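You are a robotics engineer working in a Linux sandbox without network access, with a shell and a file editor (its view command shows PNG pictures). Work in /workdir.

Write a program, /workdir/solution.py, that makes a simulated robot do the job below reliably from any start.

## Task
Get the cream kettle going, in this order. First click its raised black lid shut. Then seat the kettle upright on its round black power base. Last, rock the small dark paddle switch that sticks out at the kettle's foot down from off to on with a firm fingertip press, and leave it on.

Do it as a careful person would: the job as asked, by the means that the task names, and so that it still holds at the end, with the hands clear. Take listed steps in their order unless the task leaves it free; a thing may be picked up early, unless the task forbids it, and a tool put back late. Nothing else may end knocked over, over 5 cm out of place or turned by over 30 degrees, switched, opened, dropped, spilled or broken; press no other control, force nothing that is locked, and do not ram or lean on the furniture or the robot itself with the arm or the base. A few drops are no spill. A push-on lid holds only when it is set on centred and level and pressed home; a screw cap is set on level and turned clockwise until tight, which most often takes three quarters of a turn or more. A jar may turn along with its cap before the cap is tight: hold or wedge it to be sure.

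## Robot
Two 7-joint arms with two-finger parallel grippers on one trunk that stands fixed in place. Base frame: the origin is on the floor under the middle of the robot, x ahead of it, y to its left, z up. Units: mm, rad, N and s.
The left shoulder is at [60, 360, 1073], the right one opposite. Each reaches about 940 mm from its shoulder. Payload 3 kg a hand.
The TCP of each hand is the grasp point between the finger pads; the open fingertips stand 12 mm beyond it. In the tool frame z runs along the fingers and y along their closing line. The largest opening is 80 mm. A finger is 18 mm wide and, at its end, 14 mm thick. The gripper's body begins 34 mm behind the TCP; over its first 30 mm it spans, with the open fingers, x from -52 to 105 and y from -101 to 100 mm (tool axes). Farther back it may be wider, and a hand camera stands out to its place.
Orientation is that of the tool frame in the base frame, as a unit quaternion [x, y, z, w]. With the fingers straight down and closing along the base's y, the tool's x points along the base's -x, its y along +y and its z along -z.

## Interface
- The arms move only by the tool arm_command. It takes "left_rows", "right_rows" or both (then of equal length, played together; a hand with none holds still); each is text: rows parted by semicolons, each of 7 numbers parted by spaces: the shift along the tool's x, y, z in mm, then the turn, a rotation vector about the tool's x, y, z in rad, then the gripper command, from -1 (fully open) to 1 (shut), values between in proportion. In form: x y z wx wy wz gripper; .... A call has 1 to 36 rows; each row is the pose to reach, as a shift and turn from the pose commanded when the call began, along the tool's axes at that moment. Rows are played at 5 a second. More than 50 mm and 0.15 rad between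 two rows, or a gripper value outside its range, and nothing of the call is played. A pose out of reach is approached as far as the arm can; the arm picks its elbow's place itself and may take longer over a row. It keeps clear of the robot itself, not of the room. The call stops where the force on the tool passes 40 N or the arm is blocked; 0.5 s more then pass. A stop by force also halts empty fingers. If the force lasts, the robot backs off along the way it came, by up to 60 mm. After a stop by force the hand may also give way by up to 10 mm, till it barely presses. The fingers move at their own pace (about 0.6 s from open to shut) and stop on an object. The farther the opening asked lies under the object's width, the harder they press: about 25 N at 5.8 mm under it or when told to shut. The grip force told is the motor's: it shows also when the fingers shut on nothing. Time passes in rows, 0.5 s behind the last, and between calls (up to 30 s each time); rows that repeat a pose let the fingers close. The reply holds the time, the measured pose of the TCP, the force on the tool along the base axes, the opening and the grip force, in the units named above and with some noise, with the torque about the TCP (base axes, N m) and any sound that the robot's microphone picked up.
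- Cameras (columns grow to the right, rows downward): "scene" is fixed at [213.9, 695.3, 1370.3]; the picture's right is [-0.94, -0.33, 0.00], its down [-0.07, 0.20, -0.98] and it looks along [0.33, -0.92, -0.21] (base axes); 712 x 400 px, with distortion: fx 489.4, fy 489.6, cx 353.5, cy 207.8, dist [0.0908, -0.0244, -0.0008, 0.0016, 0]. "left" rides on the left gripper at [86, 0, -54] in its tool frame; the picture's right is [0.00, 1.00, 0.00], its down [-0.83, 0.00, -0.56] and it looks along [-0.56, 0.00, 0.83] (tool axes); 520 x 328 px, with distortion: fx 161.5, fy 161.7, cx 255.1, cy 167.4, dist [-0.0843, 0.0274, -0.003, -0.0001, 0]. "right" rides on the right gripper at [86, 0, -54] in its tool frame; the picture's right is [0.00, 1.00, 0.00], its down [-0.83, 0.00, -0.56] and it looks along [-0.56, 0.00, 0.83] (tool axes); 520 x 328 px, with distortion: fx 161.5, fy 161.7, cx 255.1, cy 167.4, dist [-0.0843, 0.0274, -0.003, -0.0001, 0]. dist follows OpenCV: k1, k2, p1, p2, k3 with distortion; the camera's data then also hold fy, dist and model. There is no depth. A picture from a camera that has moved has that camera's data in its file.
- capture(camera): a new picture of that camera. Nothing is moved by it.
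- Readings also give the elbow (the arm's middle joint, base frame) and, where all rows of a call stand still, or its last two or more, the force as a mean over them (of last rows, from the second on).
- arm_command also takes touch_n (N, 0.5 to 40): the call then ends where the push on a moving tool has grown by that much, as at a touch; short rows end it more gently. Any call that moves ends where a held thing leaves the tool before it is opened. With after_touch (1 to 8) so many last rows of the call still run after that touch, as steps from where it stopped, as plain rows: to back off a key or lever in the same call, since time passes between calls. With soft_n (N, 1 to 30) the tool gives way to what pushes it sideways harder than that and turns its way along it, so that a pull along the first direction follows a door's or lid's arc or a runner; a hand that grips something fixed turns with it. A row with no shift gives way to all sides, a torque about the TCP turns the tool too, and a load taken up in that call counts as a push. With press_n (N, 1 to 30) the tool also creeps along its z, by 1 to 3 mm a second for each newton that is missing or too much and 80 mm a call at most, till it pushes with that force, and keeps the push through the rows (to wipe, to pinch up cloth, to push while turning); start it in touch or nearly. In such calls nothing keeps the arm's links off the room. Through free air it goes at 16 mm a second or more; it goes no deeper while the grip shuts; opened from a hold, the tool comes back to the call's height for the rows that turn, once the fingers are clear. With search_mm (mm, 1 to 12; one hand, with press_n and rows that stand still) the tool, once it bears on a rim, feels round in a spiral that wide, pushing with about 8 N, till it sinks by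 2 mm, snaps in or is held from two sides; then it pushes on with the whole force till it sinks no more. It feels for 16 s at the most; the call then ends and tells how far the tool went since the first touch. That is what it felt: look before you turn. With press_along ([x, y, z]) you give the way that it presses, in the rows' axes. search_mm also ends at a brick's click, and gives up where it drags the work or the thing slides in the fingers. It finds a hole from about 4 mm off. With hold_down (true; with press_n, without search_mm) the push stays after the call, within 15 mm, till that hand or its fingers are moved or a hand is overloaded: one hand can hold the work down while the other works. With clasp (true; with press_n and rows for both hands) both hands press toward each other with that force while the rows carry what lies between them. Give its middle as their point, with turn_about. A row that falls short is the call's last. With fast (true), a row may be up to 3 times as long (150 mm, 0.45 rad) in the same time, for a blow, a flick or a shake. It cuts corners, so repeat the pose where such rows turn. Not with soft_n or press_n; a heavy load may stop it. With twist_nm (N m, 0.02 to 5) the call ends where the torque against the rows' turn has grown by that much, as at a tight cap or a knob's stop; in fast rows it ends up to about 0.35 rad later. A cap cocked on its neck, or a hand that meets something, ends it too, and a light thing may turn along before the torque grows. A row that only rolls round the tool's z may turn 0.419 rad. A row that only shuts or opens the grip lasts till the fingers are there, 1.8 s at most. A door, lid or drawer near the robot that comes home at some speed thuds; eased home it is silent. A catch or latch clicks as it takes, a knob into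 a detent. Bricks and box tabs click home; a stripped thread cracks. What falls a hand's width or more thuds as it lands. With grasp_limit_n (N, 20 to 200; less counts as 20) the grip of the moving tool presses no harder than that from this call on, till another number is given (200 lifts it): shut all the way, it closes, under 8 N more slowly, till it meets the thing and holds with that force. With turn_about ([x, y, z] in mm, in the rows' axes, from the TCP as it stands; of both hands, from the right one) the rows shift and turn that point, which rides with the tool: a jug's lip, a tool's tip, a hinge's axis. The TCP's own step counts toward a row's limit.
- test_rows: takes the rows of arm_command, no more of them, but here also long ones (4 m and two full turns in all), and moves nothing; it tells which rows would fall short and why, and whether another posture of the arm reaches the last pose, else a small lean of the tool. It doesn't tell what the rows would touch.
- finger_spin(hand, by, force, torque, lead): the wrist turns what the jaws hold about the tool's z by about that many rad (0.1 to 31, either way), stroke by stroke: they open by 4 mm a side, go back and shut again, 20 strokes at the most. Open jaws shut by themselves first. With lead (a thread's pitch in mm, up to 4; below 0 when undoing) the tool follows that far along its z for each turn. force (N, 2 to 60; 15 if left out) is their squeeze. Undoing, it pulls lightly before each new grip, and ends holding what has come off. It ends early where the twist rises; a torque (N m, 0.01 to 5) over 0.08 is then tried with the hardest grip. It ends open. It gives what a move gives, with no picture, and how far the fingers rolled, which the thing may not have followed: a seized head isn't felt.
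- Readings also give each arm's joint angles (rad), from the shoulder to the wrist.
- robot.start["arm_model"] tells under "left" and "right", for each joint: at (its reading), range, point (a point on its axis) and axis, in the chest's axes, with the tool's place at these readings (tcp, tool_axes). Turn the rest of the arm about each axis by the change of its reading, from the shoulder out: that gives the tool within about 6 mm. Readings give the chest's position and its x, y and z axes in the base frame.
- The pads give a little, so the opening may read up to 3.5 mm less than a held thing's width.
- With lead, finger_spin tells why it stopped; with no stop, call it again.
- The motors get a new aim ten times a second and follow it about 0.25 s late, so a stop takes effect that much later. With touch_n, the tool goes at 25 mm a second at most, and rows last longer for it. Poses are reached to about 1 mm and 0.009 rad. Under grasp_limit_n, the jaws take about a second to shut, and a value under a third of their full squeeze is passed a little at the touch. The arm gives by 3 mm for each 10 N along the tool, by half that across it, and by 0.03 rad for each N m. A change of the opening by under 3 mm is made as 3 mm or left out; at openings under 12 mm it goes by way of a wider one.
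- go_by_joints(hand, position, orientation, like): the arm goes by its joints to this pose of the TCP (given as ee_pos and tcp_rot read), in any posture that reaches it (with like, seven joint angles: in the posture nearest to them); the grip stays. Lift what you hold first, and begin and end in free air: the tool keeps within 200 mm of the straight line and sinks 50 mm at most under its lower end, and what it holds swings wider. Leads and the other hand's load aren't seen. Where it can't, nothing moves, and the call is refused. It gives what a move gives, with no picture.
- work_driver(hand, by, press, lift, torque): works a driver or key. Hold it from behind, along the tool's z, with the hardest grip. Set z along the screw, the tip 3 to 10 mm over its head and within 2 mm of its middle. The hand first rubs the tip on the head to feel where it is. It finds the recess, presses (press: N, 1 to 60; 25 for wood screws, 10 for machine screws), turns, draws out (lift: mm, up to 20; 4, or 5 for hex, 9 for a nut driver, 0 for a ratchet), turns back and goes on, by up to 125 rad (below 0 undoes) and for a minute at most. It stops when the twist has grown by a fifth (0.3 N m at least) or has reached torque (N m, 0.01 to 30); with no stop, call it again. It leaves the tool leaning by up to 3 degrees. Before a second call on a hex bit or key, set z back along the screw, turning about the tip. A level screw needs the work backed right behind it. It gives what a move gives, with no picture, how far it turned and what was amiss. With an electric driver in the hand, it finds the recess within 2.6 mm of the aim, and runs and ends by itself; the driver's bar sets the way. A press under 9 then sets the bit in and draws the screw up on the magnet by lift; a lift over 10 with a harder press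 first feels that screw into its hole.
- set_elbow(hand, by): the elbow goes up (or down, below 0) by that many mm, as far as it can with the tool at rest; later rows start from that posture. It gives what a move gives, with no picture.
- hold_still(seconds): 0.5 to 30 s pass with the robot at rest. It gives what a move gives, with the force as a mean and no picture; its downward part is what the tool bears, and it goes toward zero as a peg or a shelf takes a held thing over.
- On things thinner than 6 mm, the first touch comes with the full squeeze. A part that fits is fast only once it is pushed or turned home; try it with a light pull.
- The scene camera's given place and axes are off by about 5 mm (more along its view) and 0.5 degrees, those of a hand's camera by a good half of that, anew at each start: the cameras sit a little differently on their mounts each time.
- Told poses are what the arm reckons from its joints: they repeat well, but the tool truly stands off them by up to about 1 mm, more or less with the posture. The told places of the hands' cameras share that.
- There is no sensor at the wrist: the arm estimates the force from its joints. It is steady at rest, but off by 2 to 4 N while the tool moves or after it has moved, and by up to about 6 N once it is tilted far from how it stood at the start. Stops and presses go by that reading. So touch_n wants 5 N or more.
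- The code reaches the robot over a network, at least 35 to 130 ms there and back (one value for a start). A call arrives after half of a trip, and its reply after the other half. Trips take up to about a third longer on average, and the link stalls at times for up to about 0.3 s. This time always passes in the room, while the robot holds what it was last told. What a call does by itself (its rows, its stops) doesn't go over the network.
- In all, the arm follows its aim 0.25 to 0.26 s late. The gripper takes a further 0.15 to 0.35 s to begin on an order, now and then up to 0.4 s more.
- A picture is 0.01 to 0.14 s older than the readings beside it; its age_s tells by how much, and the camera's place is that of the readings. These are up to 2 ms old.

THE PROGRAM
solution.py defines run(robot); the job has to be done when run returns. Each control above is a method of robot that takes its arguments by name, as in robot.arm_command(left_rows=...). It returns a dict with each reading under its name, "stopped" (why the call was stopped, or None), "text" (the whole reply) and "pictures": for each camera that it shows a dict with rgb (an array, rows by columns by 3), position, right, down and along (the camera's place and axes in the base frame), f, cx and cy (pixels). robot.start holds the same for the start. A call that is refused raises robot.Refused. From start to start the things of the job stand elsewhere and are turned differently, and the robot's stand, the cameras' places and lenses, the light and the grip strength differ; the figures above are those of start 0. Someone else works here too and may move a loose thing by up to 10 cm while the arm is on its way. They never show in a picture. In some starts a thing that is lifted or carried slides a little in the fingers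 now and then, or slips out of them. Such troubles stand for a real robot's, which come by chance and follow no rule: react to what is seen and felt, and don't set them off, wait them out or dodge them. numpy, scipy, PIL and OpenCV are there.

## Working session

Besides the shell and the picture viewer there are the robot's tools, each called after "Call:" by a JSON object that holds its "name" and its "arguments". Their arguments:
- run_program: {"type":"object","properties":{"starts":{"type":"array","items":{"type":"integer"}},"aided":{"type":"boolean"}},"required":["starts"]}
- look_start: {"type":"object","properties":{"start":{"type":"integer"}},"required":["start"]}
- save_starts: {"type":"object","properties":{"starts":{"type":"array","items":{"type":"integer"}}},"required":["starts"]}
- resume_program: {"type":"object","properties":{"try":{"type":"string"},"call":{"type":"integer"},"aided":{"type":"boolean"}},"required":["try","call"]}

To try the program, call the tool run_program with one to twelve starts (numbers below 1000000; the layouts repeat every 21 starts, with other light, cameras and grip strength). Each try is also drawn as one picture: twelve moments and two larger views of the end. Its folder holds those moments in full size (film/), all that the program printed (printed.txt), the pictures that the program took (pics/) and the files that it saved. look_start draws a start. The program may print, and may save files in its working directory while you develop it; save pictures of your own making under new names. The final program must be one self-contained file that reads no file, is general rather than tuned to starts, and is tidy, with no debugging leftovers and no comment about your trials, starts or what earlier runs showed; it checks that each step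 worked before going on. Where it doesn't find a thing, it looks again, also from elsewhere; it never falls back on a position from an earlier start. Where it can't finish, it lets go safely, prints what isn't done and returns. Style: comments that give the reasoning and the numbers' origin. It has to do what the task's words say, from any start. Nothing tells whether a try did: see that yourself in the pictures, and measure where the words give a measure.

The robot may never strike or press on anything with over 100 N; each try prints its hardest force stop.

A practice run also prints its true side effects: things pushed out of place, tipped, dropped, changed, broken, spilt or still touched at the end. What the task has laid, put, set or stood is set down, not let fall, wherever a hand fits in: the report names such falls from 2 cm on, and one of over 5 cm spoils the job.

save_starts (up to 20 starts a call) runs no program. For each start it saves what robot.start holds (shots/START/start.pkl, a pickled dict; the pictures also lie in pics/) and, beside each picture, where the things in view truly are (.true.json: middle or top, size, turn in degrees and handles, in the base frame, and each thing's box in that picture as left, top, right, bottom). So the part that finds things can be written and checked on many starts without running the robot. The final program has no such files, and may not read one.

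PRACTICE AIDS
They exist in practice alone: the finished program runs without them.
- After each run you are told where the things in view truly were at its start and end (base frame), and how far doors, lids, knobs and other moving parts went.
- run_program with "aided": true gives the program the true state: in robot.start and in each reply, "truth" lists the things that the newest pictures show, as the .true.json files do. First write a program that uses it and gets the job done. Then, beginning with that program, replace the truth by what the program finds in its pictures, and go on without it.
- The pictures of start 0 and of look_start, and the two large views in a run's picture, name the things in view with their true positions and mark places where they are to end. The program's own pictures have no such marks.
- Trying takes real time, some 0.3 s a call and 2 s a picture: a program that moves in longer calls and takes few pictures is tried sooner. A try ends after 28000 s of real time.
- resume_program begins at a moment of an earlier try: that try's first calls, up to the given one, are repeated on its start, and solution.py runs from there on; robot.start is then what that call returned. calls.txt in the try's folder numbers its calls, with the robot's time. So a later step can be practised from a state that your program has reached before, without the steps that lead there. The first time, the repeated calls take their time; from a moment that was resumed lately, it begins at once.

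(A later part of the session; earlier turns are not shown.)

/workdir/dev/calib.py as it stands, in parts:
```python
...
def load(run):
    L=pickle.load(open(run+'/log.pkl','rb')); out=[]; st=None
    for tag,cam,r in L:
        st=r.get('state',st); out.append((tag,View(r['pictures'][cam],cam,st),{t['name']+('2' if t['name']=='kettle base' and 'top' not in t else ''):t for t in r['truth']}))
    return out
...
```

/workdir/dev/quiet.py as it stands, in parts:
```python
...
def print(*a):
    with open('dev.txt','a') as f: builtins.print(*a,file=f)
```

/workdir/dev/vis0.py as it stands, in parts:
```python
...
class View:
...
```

```bash
cd /workdir; cat dev/vis0.py dev/calib.py dev/cues.py; python3 -c "
import pickle;print(pickle.load(open('dev/dims.pkl','rb')))" 2>/dev/null || ls dims.pkl
```

```text
import numpy as np, cv2
from scipy.spatial.transform import Rotation as Rot
from scipy.ndimage import map_coordinates
def rz(a): return Rot.from_rotvec([0,0,a]).as_matrix()
def ring(r,z,x=0.,n=48):
    a=np.arange(n)*2*np.pi/n
    return np.c_[x+r*np.cos(a),r*np.sin(a),np.full(n,float(z))]
def box(x,y,z): return np.array([[a,b,c] for a in x for b in y for c in z],float)
D0=dict(rf=77,hf=14,rb=77,rm=71,rt=62,ht=194,hx=127,hz1=179,hz0=45,hr=26,ha=13,hb=13,hat=12,
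  p0=100,p1=125,pw=11,pz0=20,pz1=25,aw=5,pa=120,lr=62,lc=55,lz0=197,lz1=203,ld=212,kx=15,kr=13,kz0=223,kz1=231,ks=6,
  ga=60,gw=11,gz0=32,gz1=148,gr0=77,gr1=67,br=88,bh=23,bz=0,brt=88)
HT=[90,90,120,150,180,180,180,210,240,270,270]
HC=[(-61,179),(-95,179),(-110,175),(-121,164),(-125,149),(-125,109),(-125,69),(-121,54),(-110,43),(-95,39),(-74,39)]
D0.update(rf=78,hf=16,rb=78,p0=97,p1=126,pw=12.5,pz0=20,pz1=23.5,lr=59,lc=38,lz1=201,ld=209,kx=12,kr=11.5,kz0=218,kz1=226,ks=5.5,ga=63,gw=10,gz1=145,gr1=66,br=90,brt=90,bh=22,brm=90,lx=0)
for k in ('hx','hz1','hz0','hr','ha','hb','hat'): del D0[k]
for k in range(11): D0.update({'ho%d'%k:0,'ha%d'%k:12,'hb%d'%k:11.5})
def kettle_parts(D,lid,switch=0.):
    "name, vertices, dark, plane (point, normal)"
    g=type('D',(),D); P=[]
    P.append(('foot',np.r_[ring(g.rf,0.5),ring(g.rf,g.hf)],1,([0,0,g.hf],[0,0,-1])))
    P.append(('body',np.r_[ring(g.rb,g.hf),ring(g.rm,100),ring(g.rt,g.ht)],0,None))
    u=np.arange(24)*2*np.pi/24; secs=[]
    for k,t in enumerate(HT):
        t=np.radians(t); x,z=HC[k]; o=D['ho%d'%k]; ra=D['ha%d'%k]; rb=D['hb%d'%k]
        secs.append(np.c_[x+(o+ra*np.cos(u))*np.cos(t),rb*np.sin(u),z+(o+ra*np.cos(u))*np.sin(t)])
    for s0,s1 in zip(secs,secs[1:]): P.append(('handle',np.r_[s0,s1],1,([-62,0,180],[-1,0,.08])))
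    Z=rz(np.radians(g.pa)); piv=np.array([72.6,0,22]); S=Rot.from_rotvec([0,np.radians(switch),0]).as_matrix()
    for v in (box((77,g.p0),(-g.aw,g.aw),(g.pz0,g.pz1)),box((g.p0,g.p1),(-g.pw,g.pw),(g.pz0,g.pz1))):
        P.append(('paddle',((v-piv)@S.T+piv)@Z.T,1,(Z@[76,0,22],Z@[1,0,.08])))
    Z=rz(np.radians(g.ga))
    P.append(('gauge',np.r_[box([g.gr0],(-g.gw,g.gw),[g.gz0]),box([g.gr1],(-g.gw,g.gw),[g.gz1])]@Z.T,1,(Z@[76,0,22],Z@[1,0,.08])))
    H=np.array([-62,0,199.]); L=Rot.from_rotvec([0,-np.radians(lid),0]).as_matrix()
    disc=np.r_[ring(g.lr,g.lz0),ring(g.lr,g.lz1),ring(g.lr*.7,g.lz1+(g.ld-g.lz1)*.51),ring(g.lr*.3,g.lz1+(g.ld-g.lz1)*.91)]; disc[:,0]=np.minimum(disc[:,0]+g.lx,g.lc)
    P.append(('hinge',box((-68,-56),(-16,16),(192,203)),2,([0,0,g.ht],[0,0,1])))
    P.append(('spout',np.r_[box([40],(-38,38),[196]),box([78],(-8,8),[198]),box([60],(-8,8),[170])],2,([61,0,170],[1,0,1])))
    P.append(('mouth',ring(g.rt,g.ht+1),2,([0,0,g.ht],[0,0,1])))
    for n,v in (('lid',disc),('stem',np.r_[ring(g.ks,208,g.kx,16),ring(g.ks,g.kz0,g.kx,16)]),('knob',np.r_[ring(g.kr*.8,g.kz0-1.5,g.kx,24),ring(g.kr,g.kz0+1,g.kx,24),ring(g.kr,g.kz1-3,g.kx,24),ring(g.kr*.7,g.kz1,g.kx,24)])):
        P.append((n,(v-H)@L.T+H,1,([0,0,g.ht],[0,0,1])))
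    return P
def base_parts(D):
    g=type('D',(),D)
    return [('base',np.r_[ring(g.br,g.bz),ring(g.brm,4),ring(g.brt,g.bh)],1,None)]
class View:
    def __init__(s,pic,name,state=None):
        s.name=name; s.pic=pic; s.C=np.array(pic['position'],float); s.A=np.array([pic['right'],pic['down'],pic['along']],float)
        s.rgb=pic['rgb']; s.grey=cv2.GaussianBlur(s.rgb.astype(np.float32).mean(2),(0,0),0.6)
        s.hand=np.zeros(s.grey.shape,np.uint8)
        if name!='scene' and state is not None:
            R=Rot.from_quat(state[name+'_tcp_rot']).as_matrix(); p=np.array(state[name+'_ee_pos']); g=state[name+'_finger_gap']/2
            for sg in (1,-1):
                v=np.r_[box((-11,11),(sg*(g-2),sg*(g+16)),[13]),box((-13,13),(sg*(g-2),sg*(g+28)),[-36])]
                cv2.fillConvexPoly(s.hand,cv2.convexHull(s.pix(s.cam(v@R.T+p,np.zeros(6))).round().astype(np.int32)),1)
            s.hand[280:]=1; s.hand=cv2.dilate(s.hand,np.ones((7,7),np.uint8))
    def cam(s,X,c):
        Y=(X-s.C)@s.A.T
        return Y+c[:3]+np.cross(c[3:],Y)
    def pix(s,Y):
        p=s.pic; z=np.maximum(Y[...,2],5); x=Y[...,0]/z; y=Y[...,1]/z; k1,k2,p1,p2,k3=p['dist']
        r=np.minimum(x*x+y*y,5 if s.name!='scene' else 2); g=1+r*(k1+r*(k2+r*k3))
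        return np.stack([p['cx']+p['f']*(x*g+2*p1*x*y+p2*(r+2*x*x)),p['cy']+p['fy']*(y*g+2*p2*x*y+p1*(r+2*y*y))],-1)
def outline(v,c,things,space=3.):
    "things: list of (parts,R,t), far first. returns per thing arrays"
    ids=np.zeros(v.grey.shape,np.int32); out=[]; dark=[0]; k=0
    for ti,(parts,R,t) in enumerate(things):
        eye=R.T@(v.C-t)
        order=sorted(range(len(parts)),key=lambda i:0 if parts[i][3] is None else np.sign((eye-parts[i][3][0])@np.array(parts[i][3][1])))
        for pi in order:
            n,V,dk,_=parts[pi]; Y=v.cam(V@R.T+t,c); ok=np.where(Y[:,2]>15)[0]
            if len(ok)<3: continue
            h=ok[cv2.convexHull((Y[ok,:2]/Y[ok,2:]).astype(np.float32)*100,returnPoints=False)[:,0]]
            h=np.r_[h,h[:1]]; px=v.pix(Y[h]); L=np.r_[0,np.cumsum(np.minimum(np.linalg.norm(np.diff(px,axis=0),axis=1),400))]
            u=np.interp(np.arange(0,L[-1],1.),L,np.arange(len(h))); i=np.minimum(u.astype(int),len(h)-2); a=(u-i)[:,None]
            Yp=Y[h[i]]*(1-a)+Y[h[i+1]]*a; q=v.pix(Yp); d=v.pix(Yp+1e-3*(Y[h[i+1]]-Y[h[i]]))-q
            if len(q)<4: continue
            nrm=np.c_[d[:,1],-d[:,0]]/(np.linalg.norm(d,axis=1)[:,None]+1e-12)
            k+=1; dark.append(dk); cv2.fillPoly(ids,[(np.clip(q,-2000,2000)*16).round().astype(np.int32)],k,shift=4)
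            m=slice(1,None,int(space)); out.append((ti,pi,k,dk,h[i][m],h[i+1][m],a[m],q[m],nrm[m]))
    dark=np.array(dark); res=[]; H,W=ids.shape
    for ti,pi,k,dk,i,j,a,q,n in out:
        def at(im,o): 
            p=(q+o*n).round().astype(int); return im[np.clip(p[:,1],0,H-1),np.clip(p[:,0],0,W-1)]
        ok=(q[:,0]>4)&(q[:,0]<W-5)&(q[:,1]>4)&(q[:,1]<H-5)&(at(v.hand,0)==0)&(at(ids,-.8)==k)&(at(ids,1.5)<k)&(dk!=2)
        for o in (1.5,2.5): ok&=(dark[at(ids,o)]==1-dk)
        ok&=dark[at(ids,-1.5)]==dk
        if ok.any(): res.append((ti,pi,i[ok],j[ok],a[ok],q[ok],n[ok]*(1 if dk else -1)))
    return res,ids
def edges(v,q,n,w):
    o=np.arange(-w-1.5,w+1.51,.5); p=q[:,None]+o[:,None]*n[:,None]
    I=map_coordinates(v.grey,[p[...,1],p[...,0]],order=1,mode='nearest')
    G=(I[:,4:]-I[:,:-4]); S=G*np.exp(-.5*(o[2:-2]/(w*1.0))**2)/(I[:,:-4]+40)
    k=np.clip(S.argmax(1),1,G.shape[1]-2); r=np.arange(len(q))
    for _ in range(2): k=np.clip(k+(G[r,k+1]>G[r,k])*1-(G[r,k-1]>G[r,k])*1,1,G.shape[1]-2)
    a,b,c=G[r,k-1],G[r,k],G[r,k+1]; den=a-2*b+c
    off=o[2:-2][k]+.25*np.clip((a-c)/np.where(den<-1e-6,den,-1e9),-1,1)
    good=(b>=a)&(b>=c)
    return off,np.clip((b/(I[r,k]+25)-.12)/.3,0,1)*good
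import sys,pickle,glob; sys.path.insert(0,'dev')
from vis0 import *
from scipy.optimize import least_squares
np.set_printoptions(precision=2,suppress=True,linewidth=170)
def load(run):
    L=pickle.load(open(run+'/log.pkl','rb')); out=[]; st=None
    for tag,cam,r in L:
        st=r.get('state',st); out.append((tag,View(r['pictures'][cam],cam,st),{t['name']+('2' if t['name']=='kettle base' and 'top' not in t else ''):t for t in r['truth']}))
    return out
runs=[]
for run in ['runs/007_start4','runs/007_start16']+['runs/009_start%d'%s for s in (22,43,64,14,35,15,36,7,28,20)]:
    V=[x for x in load(run) if x[0] in list('abcdefghijkl')+['end','behind','over','pre']]
    s=int(run.split('start')[1]); st=pickle.load(open(f'shots/{s%21}/start.pkl','rb'))
    import json,os
    T={t['name']:t for t in json.load(open(f'shots/{s%21}/pics/000_scene.true.json'))['things']}
    if s<40 and '009' in run: V.append(('start',View(pickle.load(open(f'shots/{s}/start.pkl','rb'))['pictures']['scene'],'scene'),None))
    K=np.array(T['kettle']['centre'])+[31.3,0,0]; K[2]=920; B=np.array(T['kettle base']['top']); B[2]=920
    runs.append(dict(views=[(t,v,0 if t in('over','pre') else 81.8) for t,v,_ in V],K=K,B=B,c={'left':np.zeros(6),'scene':np.zeros(6)},name=run))
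D=dict(D0)
if len(sys.argv)>1: D.update(pickle.load(open('dev/dims.pkl','rb')))
keys=[k for k in D if k not in('rm','rt','ht','bz','lz0')]; bias=0
SIG={'left':np.array([2,2,3,.005,.005,.005]),'scene':np.array([4,4,8,.009,.009,.009])}
for it,w in enumerate([6,5,4,3,2.5,2,2,2] if len(sys.argv)==1 else [3,2,2,2]):
    PP={l:[kettle_parts(D,l),base_parts(D)] for l in (0,81.8)}
    dP={l:[[kettle_parts({**D,k:D[k]+.1},l),base_parts({**D,k:D[k]+.1})] for k in keys] for l in (0,81.8)}
    nk=len(keys)+1; N=nk+12*len(runs); Hs=np.zeros((N,N)); g=np.zeros(N); stats={}
    for ri,r in enumerate(runs):
        for tag,v,lid in r['views']:
            c=r['c'][v.name]; th=[(PP[lid][1],np.eye(3),r['B']),(PP[lid][0],np.eye(3),r['K'])]
            res,_=outline(v,c,th)
            for ti,pi,i,j,a,q,n in res:
                off,wt=edges(v,q,n,w); off=off-bias; Vv=th[ti][0][pi][1]; p=Vv[i]*(1-a)+Vv[j]*a; Y=v.cam(p+th[ti][2],c)
                G=np.stack([((v.pix(Y+e*.01)-q)*n).sum(1)*100 for e in np.eye(3)],1)
                J=np.zeros((len(q),N))
                for ki in range(nk-1):
                    V2=dP[lid][ki][1-ti][pi][1]; J[:,ki]=((((V2[i]*(1-a)+V2[j]*a)-p)*10)@v.A.T*G).sum(1)
                J[:,nk-1]=1
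                o=nk+ri*12+(6 if v.name=='scene' else 0); J[:,o:o+3]=G; J[:,o+3:o+6]=np.cross(Y,G)
                W=wt/(1+(off/(w/4))**2); Hs+=J.T@(J*W[:,None]); g+=J.T@(W*off)
                stats.setdefault(th[ti][0][pi][0],[]).append(off[wt>.5])
        for ci,cn in enumerate(['left','scene']):
            o=nk+ri*12+6*ci; Hs[o:o+6,o:o+6]+=np.diag(1/SIG[cn]**2); g[o:o+6]-=r['c'][cn]/SIG[cn]**2
    Hs[:nk,:nk]+=np.eye(nk)*1.0
    dx=np.linalg.solve(Hs,g)
    for ki,k in enumerate(keys): D[k]+=dx[ki]
    bias+=dx[nk-1]
    for ri,r in enumerate(runs):
        r['c']['left']+=dx[nk+ri*12:nk+ri*12+6]; r['c']['scene']+=dx[nk+ri*12+6:nk+ri*12+12]
print({k:(len(np.concatenate(x)),round(float(np.median(np.abs(np.concatenate(x)))),2)) for k,x in stats.items()},bias)
print({k:round(float(x),1) for k,x in D.items()}); pickle.dump(D,open('dev/dims.pkl','wb'))
for r in runs: print(r['name'],r['c']['left']*[1,1,1,57,57,57],r['c']['scene']*[1,1,1,57,57,57])
tiles=[]
for ri,tags in ((0,'cdfikl'),(2,['over','pre','start'])):
  r=runs[ri]
  for tag,v,lid in r['views']:
    if tag not in list(tags): continue
    res,_=outline(v,r['c'][v.name],[(base_parts(D),np.eye(3),r['B']),(kettle_parts(D,lid),np.eye(3),r['K'])],2)
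    S=4; im=cv2.resize(v.rgb,None,fx=S,fy=S,interpolation=cv2.INTER_CUBIC); Q=np.concatenate([x[5] for x in res])
    for q in Q: cv2.circle(im,tuple(((q+.5)*S-.5).round().astype(int)),1,(0,255,0),-1)
    lo=np.maximum((Q.min(0)-8)*S,0).astype(int); hi=((Q.max(0)+8)*S).astype(int); im=im[lo[1]:hi[1],lo[0]:hi[0]]
    s=min(520/im.shape[1],520/im.shape[0]); im=cv2.resize(im,None,fx=s,fy=s,interpolation=cv2.INTER_AREA); t=np.zeros((520,520,3),np.uint8); t[:im.shape[0],:im.shape[1]]=im; tiles.append(t)
cv2.imwrite('m.png',np.vstack([np.hstack(tiles[i:i+3]) for i in (0,3,6)])[...,::-1])
import sys,pickle; sys.path.insert(0,'dev')
from vis0 import *
np.set_printoptions(precision=2,suppress=True,linewidth=170)
def cues(v):
    rgb=cv2.GaussianBlur(v.rgb.astype(np.float32),(0,0),1.0)+4
    g=np.stack(np.meshgrid(np.arange(400,1000,10.),np.arange(-400,800,10.),[920.]),-1).reshape(-1,3)
    q=v.pix(v.cam(g,np.zeros(6))).round().astype(int); H,W=rgb.shape[:2]
    q=q[(q[:,0]>=0)&(q[:,0]<W)&(q[:,1]>=0)&(q[:,1]<H)]; q=q[v.hand[q[:,1],q[:,0]]==0]
    c=rgb[q[:,1],q[:,0]]; l=c.mean(1); c=c[l>.6*np.percentile(l,90)]
    c=c[c[:,2]/c[:,0]>=np.median(c[:,2]/c[:,0])]
    white=np.median(c,0); n=rgb/white; lum=n.mean(2); r,g,b=np.moveaxis(n/lum[...,None],2,0)
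    ramp=lambda x,a,b:np.clip((x-a)/(b-a),0,1)
    return white,dict(dark=ramp(lum,.5,.3)*ramp(np.ptp(n,axis=2),.2,.1),cream=ramp(r-b,.06,.14)*ramp(r-b,.6,.45)*ramp(lum,.3,.45),top=ramp(np.abs(r-b),.12,.06)*ramp(lum,.4,.55),blue=ramp(b-r,.15,.35)*ramp(lum,.12,.25),red=ramp(r-2*g+b,.35,.7))
T=[]
for s in (0,5,9,16,19,27):
    st=pickle.load(open(f'shots/{s}/start.pkl','rb')); row=[]
    for c in ('scene','left','right'):
        v=View(st['pictures'][c],c,st); w,C=cues(v); print(s,c,w,end='; ')
        im=np.zeros(v.rgb.shape)+[0,90,0]
        for k,col in dict(dark=(0,0,0),cream=(255,220,80),top=(255,255,255),blue=(0,80,255),red=(255,0,0)).items(): im=im*(1-C[k][...,None])+C[k][...,None]*col
        row.append(cv2.resize(im.astype(np.uint8),(400,240),interpolation=cv2.INTER_AREA))
    T.append(np.hstack(row))
L=pickle.load(open('runs/009_start20/log.pkl','rb'))
T.append(np.hstack([cv2.resize(r['pictures'][c]['rgb'],(400,252)) for t,c,r in L if t in('lift','carry','back') and c=='left']))
cv2.imwrite('m.png',np.vstack(T)[...,::-1])
{'rf': np.float64(77.78464395774698), 'hf': np.float64(15.91419368460295), 'rb': np.float64(78.91067534646291), 'rm': 71, 'rt': 62, 'ht': 194, 'p0': np.float64(97.10871178078607), 'p1': np.float64(126.16765297694265), 'pw': np.float64(12.457994087082783), 'pz0': np.float64(19.477821793073396), 'pz1': np.float64(22.927559291738653), 'aw': np.float64(5.134235226397064), 'pa': np.float64(119.98671549741056), 'lr': np.float64(58.56852536646615), 'lc': np.float64(40.29247471470512), 'lz0': 197, 'lz1': np.float64(200.56201074120222), 'ld': np.float64(207.84139321822389), 'kx': np.float64(11.415376326039718), 'kr': np.float64(11.349766929756305), 'kz0': np.float64(217.46117781468888), 'kz1': np.float64(225.7955422473004), 'ks': np.float64(5.427094664977142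), 'ga': np.float64(68.39831356821261), 'gw': np.float64(2.8726239394826005), 'gz0': np.float64(32.250773600121505), 'gz1': np.float64(143.31896806489962), 'gr0': np.float64(76.40657410344998), 'gr1': np.float64(63.79514046047374), 'br': np.float64(89.22789653369357), 'bh': np.float64(21.518560082504294), 'bz': 0, 'brt': np.float64(90.02932178679042), 'brm': np.float64(88.68477907198921), 'lx': np.float64(-1.646756873839486), 'ho0': np.float64(-2.7177557942330757), 'ha0': np.float64(11.552719662570526), 'hb0': np.float64(11.649325507832371), 'ho1': np.float64(0.4302035376535327), 'ha1': np.float64(11.811793580729518), 'hb1': np.float64(11.473508587412633), 'ho2': np.float64(-0.11892882807977843), 'ha2': np.float64(12.076876165712521), 'hb2': np.float64(11.62164566659902), 'ho3': np.float64(-1.8509554822533407), 'ha3': np.float64(11.927528062225676), 'hb3': np.float64(11.66406081969582), 'ho4': np.float64(-3.0846541489269703), 'ha4': np.float64(11.617935858491458), 'hb4': np.float64(11.57725451823759), 'ho5': np.float64(-0.6320121513293041), 'ha5': np.float64(10.917374507280352), 'hb5': np.float64(11.14355125485273), 'ho6': np.float64(1.6935942537884112), 'ha6': np.float64(10.784812671383863), 'hb6': np.float64(10.531907511611658), 'ho7': np.float64(-0.16050966129867883), 'ha7': np.float64(11.1968426787828), 'hb7': np.float64(11.19861941749403), 'ho8': np.float64(-1.108888052771994), 'ha8': np.float64(11.320224065461693), 'hb8': np.float64(12.193031484362365), 'ho9': np.float64(-1.2305189983113263), 'ha9': np.float64(12.021207867841657), 'hb9': np.float64(11.387504960163698), 'ho10': np.float64(4.866056671204649), 'ha10': np.float64(11.530987570481715), 'hb10': np.float64(9.707396626132159)}
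```

View /workdir/start0/pics/000_scene.png

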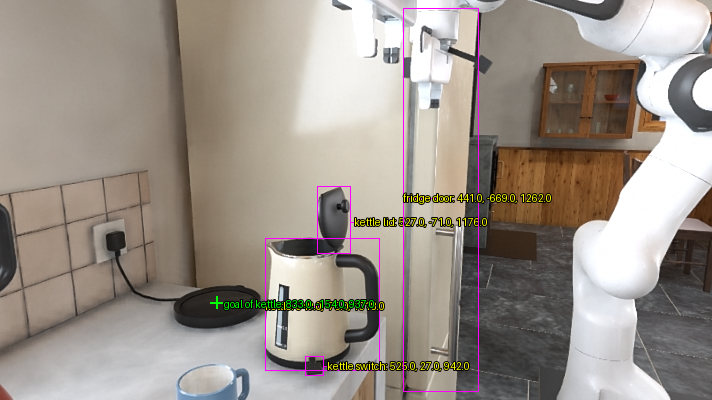

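```bash
cd /workdir; cat shots/0/pics/000_scene.true.json | python3 -c "
import json,sys
d=json.load(sys.stdin)
for t in d['things']: print(t)
"; python3 - <<'E'
import pickle,numpy as np
st=pickle.load(open('shots/0/start.pkl','rb'))
print(st.keys()); print(st['arm_model'])
for s in range(21):
    st=pickle.load(open(f'shots/{s}/start.pkl','rb')); print(s,st['left_ee_pos'],st['right_ee_pos'],st['left_tcp_rot'],np.round(st['pictures']['scene']['position']),st['chest position'])
E
cat dev/mont.py
```

```text
{'name': 'kettle lid', 'centre': [527.0, -71.0, 1176.0], 'handles': [[506.0, -70.0, 1196.0]], 'moves': 'turns', 'axis': [0.0, -1.0, 0.0], 'pivot': [518.0, -70.0, 1119.0], 'now': 81.8, 'shut_open': [0.0, 82.0], 'box': [317, 186, 350, 253]}
{'name': 'kettle', 'centre': [549.0, -70.0, 1018.0], 'size': [219.0, 156.0, 196.0], 'yaw': -180.0, 'tilt': 0, 'foot_top_z': [920.0, 1116.0], 'handles': [[455.0, -70.0, 1033.0]], 'box': [265, 238, 379, 370]}
{'name': 'kettle base', 'top': [833.0, -154.0, 937.0], 'size': [20.0, 20.0], 'yaw': -7.0}
{'name': 'kettle switch', 'centre': [525.0, 27.0, 942.0], 'handles': [[522.0, 31.0, 946.0]], 'moves': 'turns', 'axis': [-0.87, -0.5, 0.0], 'pivot': [544.0, -7.0, 942.0], 'now': 0.0, 'shut_open': [0.0, 14.0], 'box': [305, 356, 323, 375]}
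{'name': 'fridge door', 'centre': [441.0, -669.0, 1262.0], 'handles': [[360.0, -415.0, 924.0]], 'moves': 'turns', 'axis': [0.0, 0.0, 1.0], 'pivot': [430.0, -958.0, 1265.0], 'now': 0.0, 'shut_open': [0.0, 112.0], 'box': [403, 8, 478, 391]}
dict_keys(['stopped', 'text', 'time', 'left_ee_pos', 'left_tcp_rot', 'left_force', 'left_torque', 'left_finger_gap', 'left_gripper_force', 'left_joint angles', 'left_elbow', 'right_ee_pos', 'right_tcp_rot', 'right_force', 'right_torque', 'right_finger_gap', 'right_gripper_force', 'right_joint angles', 'right_elbow', 'chest position', 'chest axes', 'pictures', 'arm_model'])
{'left': {'at': [0.36233, -0.28763, 0.1679, 1.42367, 0.05184, 2.00137, 0.54507], 'range': [[-2.86234, 2.86234], [-1.72788, 1.72788], [-2.86234, 2.86234], [0.10472, 3.03687], [-2.86234, 2.86234], [-0.57596, 3.12414], [-3.64774, 2.07694]], 'point': [[60.0, 360.0, 0.0], [60.0, 360.0, 0.0], [-23.8, 391.8, 303.0], [44.2, 351.2, 326.1], [311.0, 184.4, 561.2], [311.0, 184.4, 561.2], [386.2, 138.8, 454.2]], 'axis': [[0.0, 0.0, -1.0], [0.3545, 0.9351, 0.0], [0.2653, -0.1006, -0.9589], [0.4993, 0.8651, 0.0474], [-0.777, 0.4713, -0.4173], [0.5185, 0.8551, 0.0004], [0.0, -0.0004, 1.0]], 'slides': [False, False, False, False, False, False, False], 'tcp': [386.2, 138.9, 354.2], 'tool_axes': [[-1.0, 0.0001, 0.0], [0.0001, 1.0, 0.0004], [0.0, 0.0004, -1.0]]}, 'right': {'at': [0.11764, -0.49131, 0.09512, 1.77901, 0.04677, 1.8511, 0.21468], 'range': [[-2.86234, 2.86234], [-1.72788, 1.72788], [-2.86234, 2.86234], [0.10472, 3.03687], [-2.86234, 2.86234], [-0.57596, 3.12414], [-3.64774, 2.07694]], 'point': [[60.0, -360.0, 0.0], [60.0, -360.0, 0.0], [-88.0, -377.5, 278.6], [-17.0, -361.2, 317.4], [320.3, -283.8, 503.0], [320.3, -283.8, 503.0], [406.4, -265.0, 396.0]], 'axis': [[0.0, 0.0, 1.0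], [-0.1174, 0.9931, 0.0], [-0.4685, -0.0554, 0.8817], [-0.2, 0.9788, -0.0448], [0.9388, 0.2045, 0.2771], [-0.2129, 0.9771, 0.0002], [0.0004, 0.0003, -1.0]], 'slides': [False, False, False, False, False, False, False], 'tcp': [406.4, -265.0, 296.0], 'tool_axes': [[-1.0, 0.0001, -0.0004], [0.0001, 1.0, 0.0003], [0.0004, 0.0003, -1.0]]}}
0 [386.3, 138.9, 1427.2] [406.4, -265.1, 1369.0] [0.0, 1.0, 0.0, 0.0] [ 214.  695. 1370.] [-0.1, 0.1, 1072.8]
1 [450.6, 180.0, 1394.2] [451.9, -175.9, 1388.7] [0.0, 1.0, 0.0, -0.001] [ 301.  702. 1521.] [-0.1, 0.0, 1072.9]
2 [433.0, 219.2, 1375.6] [480.5, -196.9, 1358.7] [0.0, 1.0, 0.0, 0.0] [ 314. 1145. 1465.] [-0.0, -0.1, 1072.9]
3 [430.9, 223.8, 1328.8] [437.4, -209.5, 1422.2] [0.002, 1.0, 0.001, 0.001] [ 408. 1150. 1470.] [0.1, -0.2, 1073.0]
4 [389.6, 128.4, 1404.9] [395.4, -280.8, 1417.5] [0.0, 1.0, 0.001, 0.0] [ 268.  651. 1520.] [-0.0, 0.1, 1073.2]
5 [445.9, 191.9, 1360.3] [413.4, -253.3, 1431.7] [-0.001, 1.0, 0.001, -0.001] [ 268. 1103. 1428.] [-0.0, -0.0, 1073.1]
6 [349.9, 458.1, 1376.8] [335.6, 5.5, 1384.2] [0.0, 1.0, 0.0, 0.0] [-175.  920. 1465.] [0.0, -0.1, 1072.9]
7 [442.0, 200.2, 1376.9] [421.9, -239.6, 1357.3] [0.0, 1.0, 0.0, 0.0] [ 314. 1091. 1495.] [0.1, 0.0, 1072.9]
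8 [495.2, 168.6, 1372.8] [437.6, -209.9, 1353.2] [0.0, 1.0, 0.0, 0.0] [ 330. 1125. 1494.] [-0.1, -0.0, 1072.9]
9 [469.7, 117.4, 1331.6] [477.9, -249.7, 1367.6] [0.0, 1.0, 0.0, 0.0] [ 304.  674. 1524.] [0.1, -0.0, 1073.0]
10 [457.8, 161.7, 1398.7] [426.4, -231.9, 1416.6] [0.0, 1.0, 0.0, 0.0] [ 250.  688. 1510.] [0.0, -0.0, 1073.0]
11 [461.7, 150.6, 1397.9] [451.7, -177.2, 1410.0] [-0.001, 1.0, 0.001, 0.0] [ 423.  796. 1330.] [-0.2, 0.0, 1073.1]
12 [453.7, 171.1, 1330.9] [391.0, -125.5, 1399.2] [-0.001, 1.0, 0.0, 0.0] [ 244. 1128. 1560.] [0.1, 0.0, 1073.0]
13 [381.0, 153.1, 1432.5] [469.9, -119.9, 1348.6] [0.0, 1.0, 0.001, 0.0] [ 413.  784. 1467.] [-0.2, -0.1, 1073.1]
14 [439.9, 204.0, 1421.4] [470.1, -288.4, 1340.9] [0.001, 1.0, -0.001, 0.0] [ 451.  731. 1449.] [-0.1, -0.1, 1073.0]
15 [322.4, 94.5, 1432.0] [476.5, -242.0, 1376.4] [0.0, 1.0, 0.001, 0.0] [ 265. 1031. 1515.] [0.1, -0.1, 1072.9]
16 [523.7, 96.2, 1330.2] [396.2, -280.1, 1352.4] [0.0, 1.0, 0.0, 0.0] [ 454.  670. 1442.] [0.2, 0.1, 1073.0]
17 [326.5, 81.1, 1429.1] [446.7, -189.3, 1378.5] [-0.001, 1.0, 0.001, 0.0] [ 326. 1070. 1436.] [0.0, -0.1, 1073.0]
18 [441.8, 201.2, 1395.9] [520.3, -191.7, 1335.8] [-0.002, 1.0, 0.001, -0.001] [ 337. 1164. 1398.] [-0.1, 0.0, 1073.1]
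19 [405.9, 62.4, 1365.5] [391.4, -286.8, 1406.0] [0.0, 1.0, 0.0, 0.0] [ 208.  938. 1566.] [-0.1, 0.1, 1073.2]
20 [460.9, 153.2, 1388.9] [448.4, -184.7, 1397.2] [-0.001, 1.0, 0.0, -0.001] [ 309. 1032. 1590.] [-0.1, -0.1, 1073.1]
import sys,glob,os
from PIL import Image, ImageDraw
def mont(files,out,cols=3,scale=1.0):
    ims=[Image.open(f).convert('RGB') for f in files]
    w=int(max(i.width for i in ims)*scale); h=int(max(i.height for i in ims)*scale)
    M=Image.new('RGB',(w*cols,h*((len(ims)+cols-1)//cols)))
    for k,(i,f) in enumerate(zip(ims,files)):
        s=min(w/i.width,h/i.height); i=i.resize((int(i.width*s),int(i.height*s)),Image.LANCZOS)
        ImageDraw.Draw(i).text((4,4),'/'.join(f.split('/')[-3:]),fill=(255,0,0)); M.paste(i,((k%cols)*w,(k//cols)*h))
    M.save(out)
if __name__=='__main__':
    mont(sys.argv[4:],sys.argv[1],int(sys.argv[2]),float(sys.argv[3]))
```

```bash
mkdir -p /workdir/src && cd /workdir && cat > src/a_head.py <<'E'
"""Shut the kettle's lid, seat the kettle on its power base and switch it on.

Seeing: colour templates find the things roughly.  A Kalman filter then fits
their outlines to the edges in the pictures, and with them the errors of the
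cameras' mounts, because the base leaves the kettle's foot only 2 mm of play.

Moving: each step has several possible ways (hand, heading, lean).  They are
played on a model of the arm, and the one with the most room is taken.

Units are mm, rad and N.  A hand's pose is [x, y, z, heading, pitch, roll]: the
fingers point along the heading, by pitch under the horizon, and at roll 0 the
camera is below them.  The kettle's axes are x to the spout, y to the left and
z up, from the middle of its foot.
"""
import itertools

import cv2
import numpy as np
from scipy.ndimage import map_coordinates
from scipy.spatial.transform import Rotation

DEG = np.pi / 180
UP = np.array([0.0, 0.0, 1.0])
HANDS = ("left", "right")

# Sizes, measured by fitting outlines to pictures of the things from all sides.
TOP = 920.0                     # the worktop's height
SEAT = 16.0                     # the floor of the base's dish, over the worktop
BASE_RADIUS, BASE_HEIGHT = 89.5, 21.5
HINGE = np.array([-62.0, 0.0, 199.0])
LID_OPEN = 82 * DEG
KNOB_X, KNOB_TOP = 11.4, 226.0
PADDLE_BEARING = 120 * DEG      # from the spout, anticlockwise
PADDLE_PIVOT = np.array([72.6, 0.0, 22.0])
PADDLE_ON = 14 * DEG
# The handle is a tube; these are points (x, z) of its middle line.
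HANDLE = np.array([(-61, 176.5), (-95, 179.4), (-110, 175), (-119.4, 163), (-122, 149),
                   (-124.4, 109), (-126.7, 69), (-121, 54), (-109.5, 44), (-95, 40), (-74, 34)])
HANDLE_RADIUS = 11.5


class Trouble(Exception):
    """A step did not go as planned; the text says how."""


def level(heading):
    """The level unit vector with this heading."""
    return np.array([np.cos(heading), np.sin(heading), 0.0])


def turn(rotvec):
    return Rotation.from_rotvec(rotvec).as_matrix()


def tool_axes(pose):
    """The rotation matrix of a hand's pose, or of each of many."""
    angles = np.asarray(pose)[..., 3:] + [0, np.pi / 2, 0]
    return Rotation.from_euler("ZYZ", angles).as_matrix()


def ring(radius, z, x=0.0, count=48):
    angle = np.arange(count) * 2 * np.pi / count
    return np.c_[x + radius * np.cos(angle), radius * np.sin(angle), np.full(count, float(z))]


def lattice(*axes):
    """All combinations of the values, one a row."""
    return np.array(list(itertools.product(*axes)), float)


def ramp(value, zero, one):
    """A soft threshold: 0 at zero, 1 at one, straight between."""
    return np.clip((value - zero) / (one - zero), 0, 1)


E
cat > src/b_arm.py <<'E'
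# ---------------------------------------------------------------- the arms

# Balls (x, y, z, radius) in the tool's axes that cover the gripper's body, the
# block on its back, the camera with its bracket, and the flange.
HAND_BALLS = np.array(
    [(0, y, z, 27) for y in (-76, -38, 0, 38, 76) for z in (-58, -85)]
    + [(-32, 0, -54, 21), (86, 0, -54, 24), (60, 0, -85, 20), (0, 0, -130, 52)], float)


class Arm:
    """One arm: its kinematics, for many postures at once, and what it was last told."""

    def __init__(self, start, hand):
        model = start["arm_model"][hand]
        origin, axes = np.array(start["chest position"]), np.array(start["chest axes"])
        self.hand = hand
        self.zero = np.array(model["at"])
        self.low, self.high = np.array(model["range"]).T
        self.points = np.array(model["point"]) @ axes + origin
        self.axes = np.array(model["axis"]) @ axes
        self.tcp = np.array(model["tcp"]) @ axes + origin
        self.tool = (np.array(model["tool_axes"]) @ axes).T
        # The last joint has room for a half turn only one way, and the arms are mirrored.
        self.side = 1 if hand == "left" else -1
        self.camera_up = self.side * np.pi
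        self.grip = -1.0
        self.read(start)
        heading = np.arctan2(-self.rotation[0, 1], self.rotation[1, 1])
        pitch = np.arctan2(-self.rotation[2, 2], self.rotation[:, 2] @ level(heading))
        self.pose = np.r_[self.position, heading, pitch, 0.0]
        self.told = self.position, self.rotation

    def read(self, reply):
        self.position = np.array(reply[self.hand + "_ee_pos"])
        self.rotation = Rotation.from_quat(reply[self.hand + "_tcp_rot"]).as_matrix()
        self.joints = np.array(reply[self.hand + "_joint angles"])
        self.force = np.array(reply[self.hand + "_force"])
        self.gap = reply[self.hand + "_finger_gap"]

    def forward(self, joints):
        """The tool's place and axes, and each joint's place and axis."""
        rotation, shift = np.tile(np.eye(3), (len(joints), 1, 1)), np.zeros((len(joints), 3))
        points, axes = [], []
        for angle, point, axis in zip((joints - self.zero).T, self.points, self.axes):
            points.append(rotation @ point + shift)
            axes.append(rotation @ axis)
            rotation = rotation @ turn(np.outer(angle, axis))
            shift = points[-1] - rotation @ point
        return (rotation @ self.tcp + shift, rotation @ self.tool,
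                np.stack(points, 1), np.stack(axes, 1))

    def follow(self, joints, poses):
        """One least-motion step toward the poses, which is how the arm picks its elbow.

        Also gives how far off they were; 1 rad counts as 300 mm, the hand's length.
        """
        tcp, tool, points, axes = self.forward(joints)
        twist = Rotation.from_matrix(tool_axes(poses) @ tool.transpose(0, 2, 1)).as_rotvec()
        error = np.c_[(poses[:, :3] - tcp) / 300, twist]
        slopes = np.concatenate([np.cross(axes, tcp[:, None] - points) / 300, axes], 2)
        normal = slopes.transpose(0, 2, 1) @ slopes + 1e-3 * np.eye(6)
        step = (slopes @ np.linalg.solve(normal, error[..., None]))[..., 0]
        return np.clip(joints + step, self.low, self.high), 300 * np.linalg.norm(error, axis=1)

    def balls(self, joints):
        """Centres and radii of balls that cover the arm, all but its fingers."""
        tcp, tool, points, axes = self.forward(joints)
        shoulder, upper, elbow, wrist, knuckle = (points[:, j] for j in (1, 2, 3, 5, 6))
        # The forearm bows out and meets the wrist from one side.
        bow = BOW[self.hand] * axes[:, 5]
        links = [(shoulder, 70), ((shoulder + upper) / 2, 70), (upper, 65), (elbow, 85),
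                 (0.65 * elbow + 0.35 * wrist, 75), (0.3 * elbow + 0.7 * wrist + 75 * bow, 50),
                 (wrist + 75 * bow, 60), (wrist, 60), (knuckle, 56),
                 (knuckle - 35 * tool[:, :, 2], 54)]
        hand = tcp[:, None] + HAND_BALLS[:, :3] @ tool.transpose(0, 2, 1)
        centres = np.concatenate([np.stack([centre for centre, _ in links], 1), hand], 1)
        return centres, np.r_[[radius for _, radius in links], HAND_BALLS[:, 3]]


BOW = {'left': 1, 'right': 1}
E
cat > dev/t_balls.py <<'E'
import sys,pickle,glob
exec(open('src/a_head.py').read()+open('src/b_arm.py').read())
sys.path.insert(0,'dev'); from vis0 import View
T=[]
for s,tag in ((22,'carry'),(20,'presw'),(7,'back'),(14,'presw')):
    st=pickle.load(open(f'shots/{s%21}/start.pkl','rb'))
    L=pickle.load(open(f'runs/009_start{s}/log.pkl','rb'))
    r=[r for t,c,r in L if t==tag and c=='scene'][0]; v=View(r['pictures']['scene'],'scene'); im=cv2.resize(v.rgb,None,fx=1.3,fy=1.3)
    for h in HANDS:
        a=Arm(st,h); a.read(r['state']); C,rad=a.balls(a.joints[None]); Y=v.cam(C[0],np.zeros(6))
        for i,(y,q,rr) in enumerate(zip(Y,v.pix(Y),rad)):
            if y[2]>50: cv2.circle(im,tuple((q*1.3).round().astype(int)),int(1.3*v.pic['f']*rr/y[2]),(255,0,0) if i in (5,6) else (0,160,0),1)
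    T.append(im)
cv2.imwrite('m.png',np.vstack([np.hstack(T[:2]),np.hstack(T[2:])])[...,::-1])
E
python3 dev/t_balls.py
```

```text
(no output)
```

View /workdir/m.png

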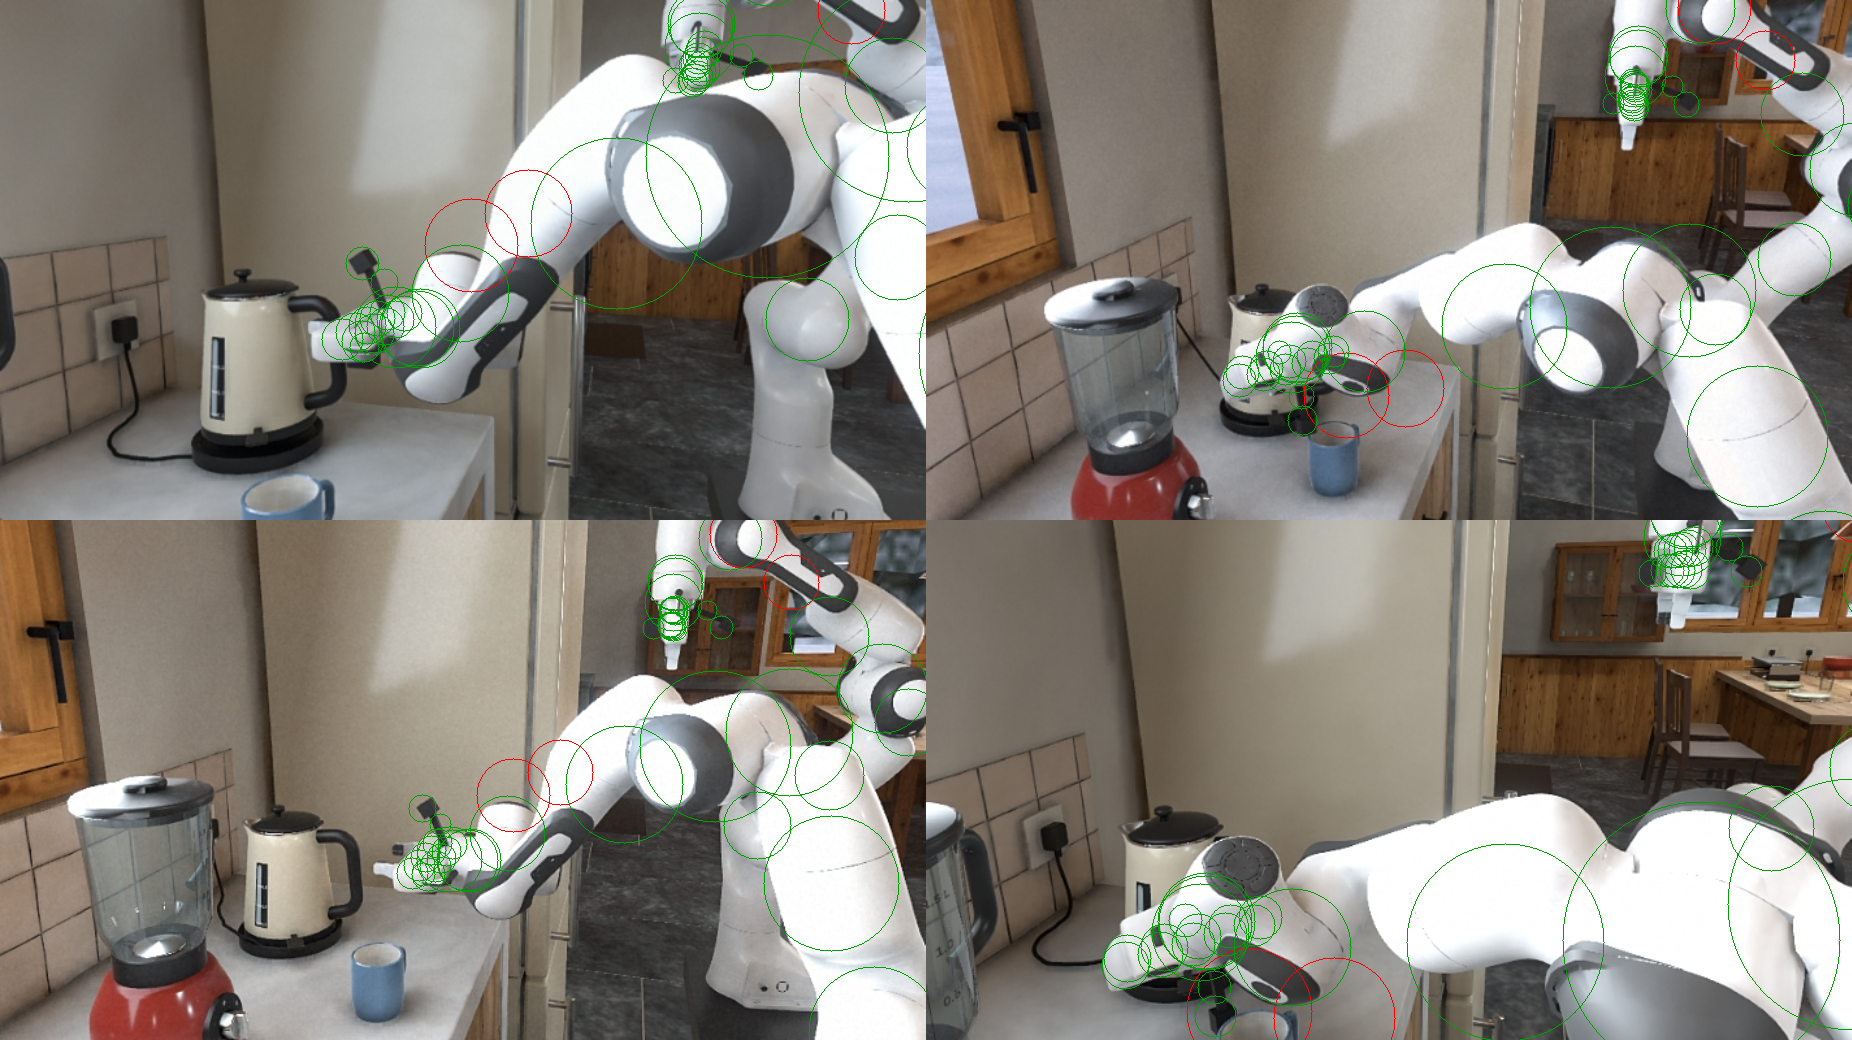

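```bash
cd /workdir && python3 - <<'E'
s=open('src/b_arm.py').read()
a=s.index('    def balls(')
s=s[:a]+'''    def balls(self, joints):
        """Centres and radii of balls that cover the arm, all but its fingers."""
        tcp, tool, points, axes = self.forward(joints)
        shoulder, upper, elbow, wrist = (points[:, j] for j in (1, 2, 3, 5))
        # The forearm runs along its own joint's axis, bows out and meets the wrist from one side.
        back, bow = self.side * axes[:, 4], -self.side * axes[:, 5]
        links = [(shoulder, 75), ((shoulder + upper) / 2, 70), (upper, 65),
                 (elbow + 55 * axes[:, 3], 65), (elbow - 55 * axes[:, 3], 65),
                 (wrist + 320 * back, 65), (wrist + 230 * back, 62),
                 (wrist + 160 * back + 45 * bow, 52), (wrist + 80 * back + 85 * bow, 40),
                 (wrist + 72 * bow, 58), (wrist, 56)]
        hand = tcp[:, None] + HAND_BALLS[:, :3] @ tool.transpose(0, 2, 1)
        centres = np.concatenate([np.stack([centre for centre, _ in links], 1), hand], 1)
        return centres, np.r_[[radius for _, radius in links], HAND_BALLS[:, 3]]


'''
s=s.replace("(60, 0, -85, 20), (0, 0, -130, 52)], float)","(60, 0, -85, 20)]\n    + [(0, 0, -125, 52), (0, 0, -175, 52), (0, 0, -220, 52)], float)").replace("the camera with its bracket, and the flange.","the camera with its bracket, and the wrist's last link.")
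open('src/b_arm.py','w').write(s)
E
sed -i 's/i in (5,6)/i in (7,8,9)/; s/fx=1.3,fy=1.3/fx=1.1,fy=1.1/; s/q\*1.3/q*1.1/; s/1.3\*v/1.1*v/' dev/t_balls.py; python3 dev/t_balls.py
```

```text
(no output)
```

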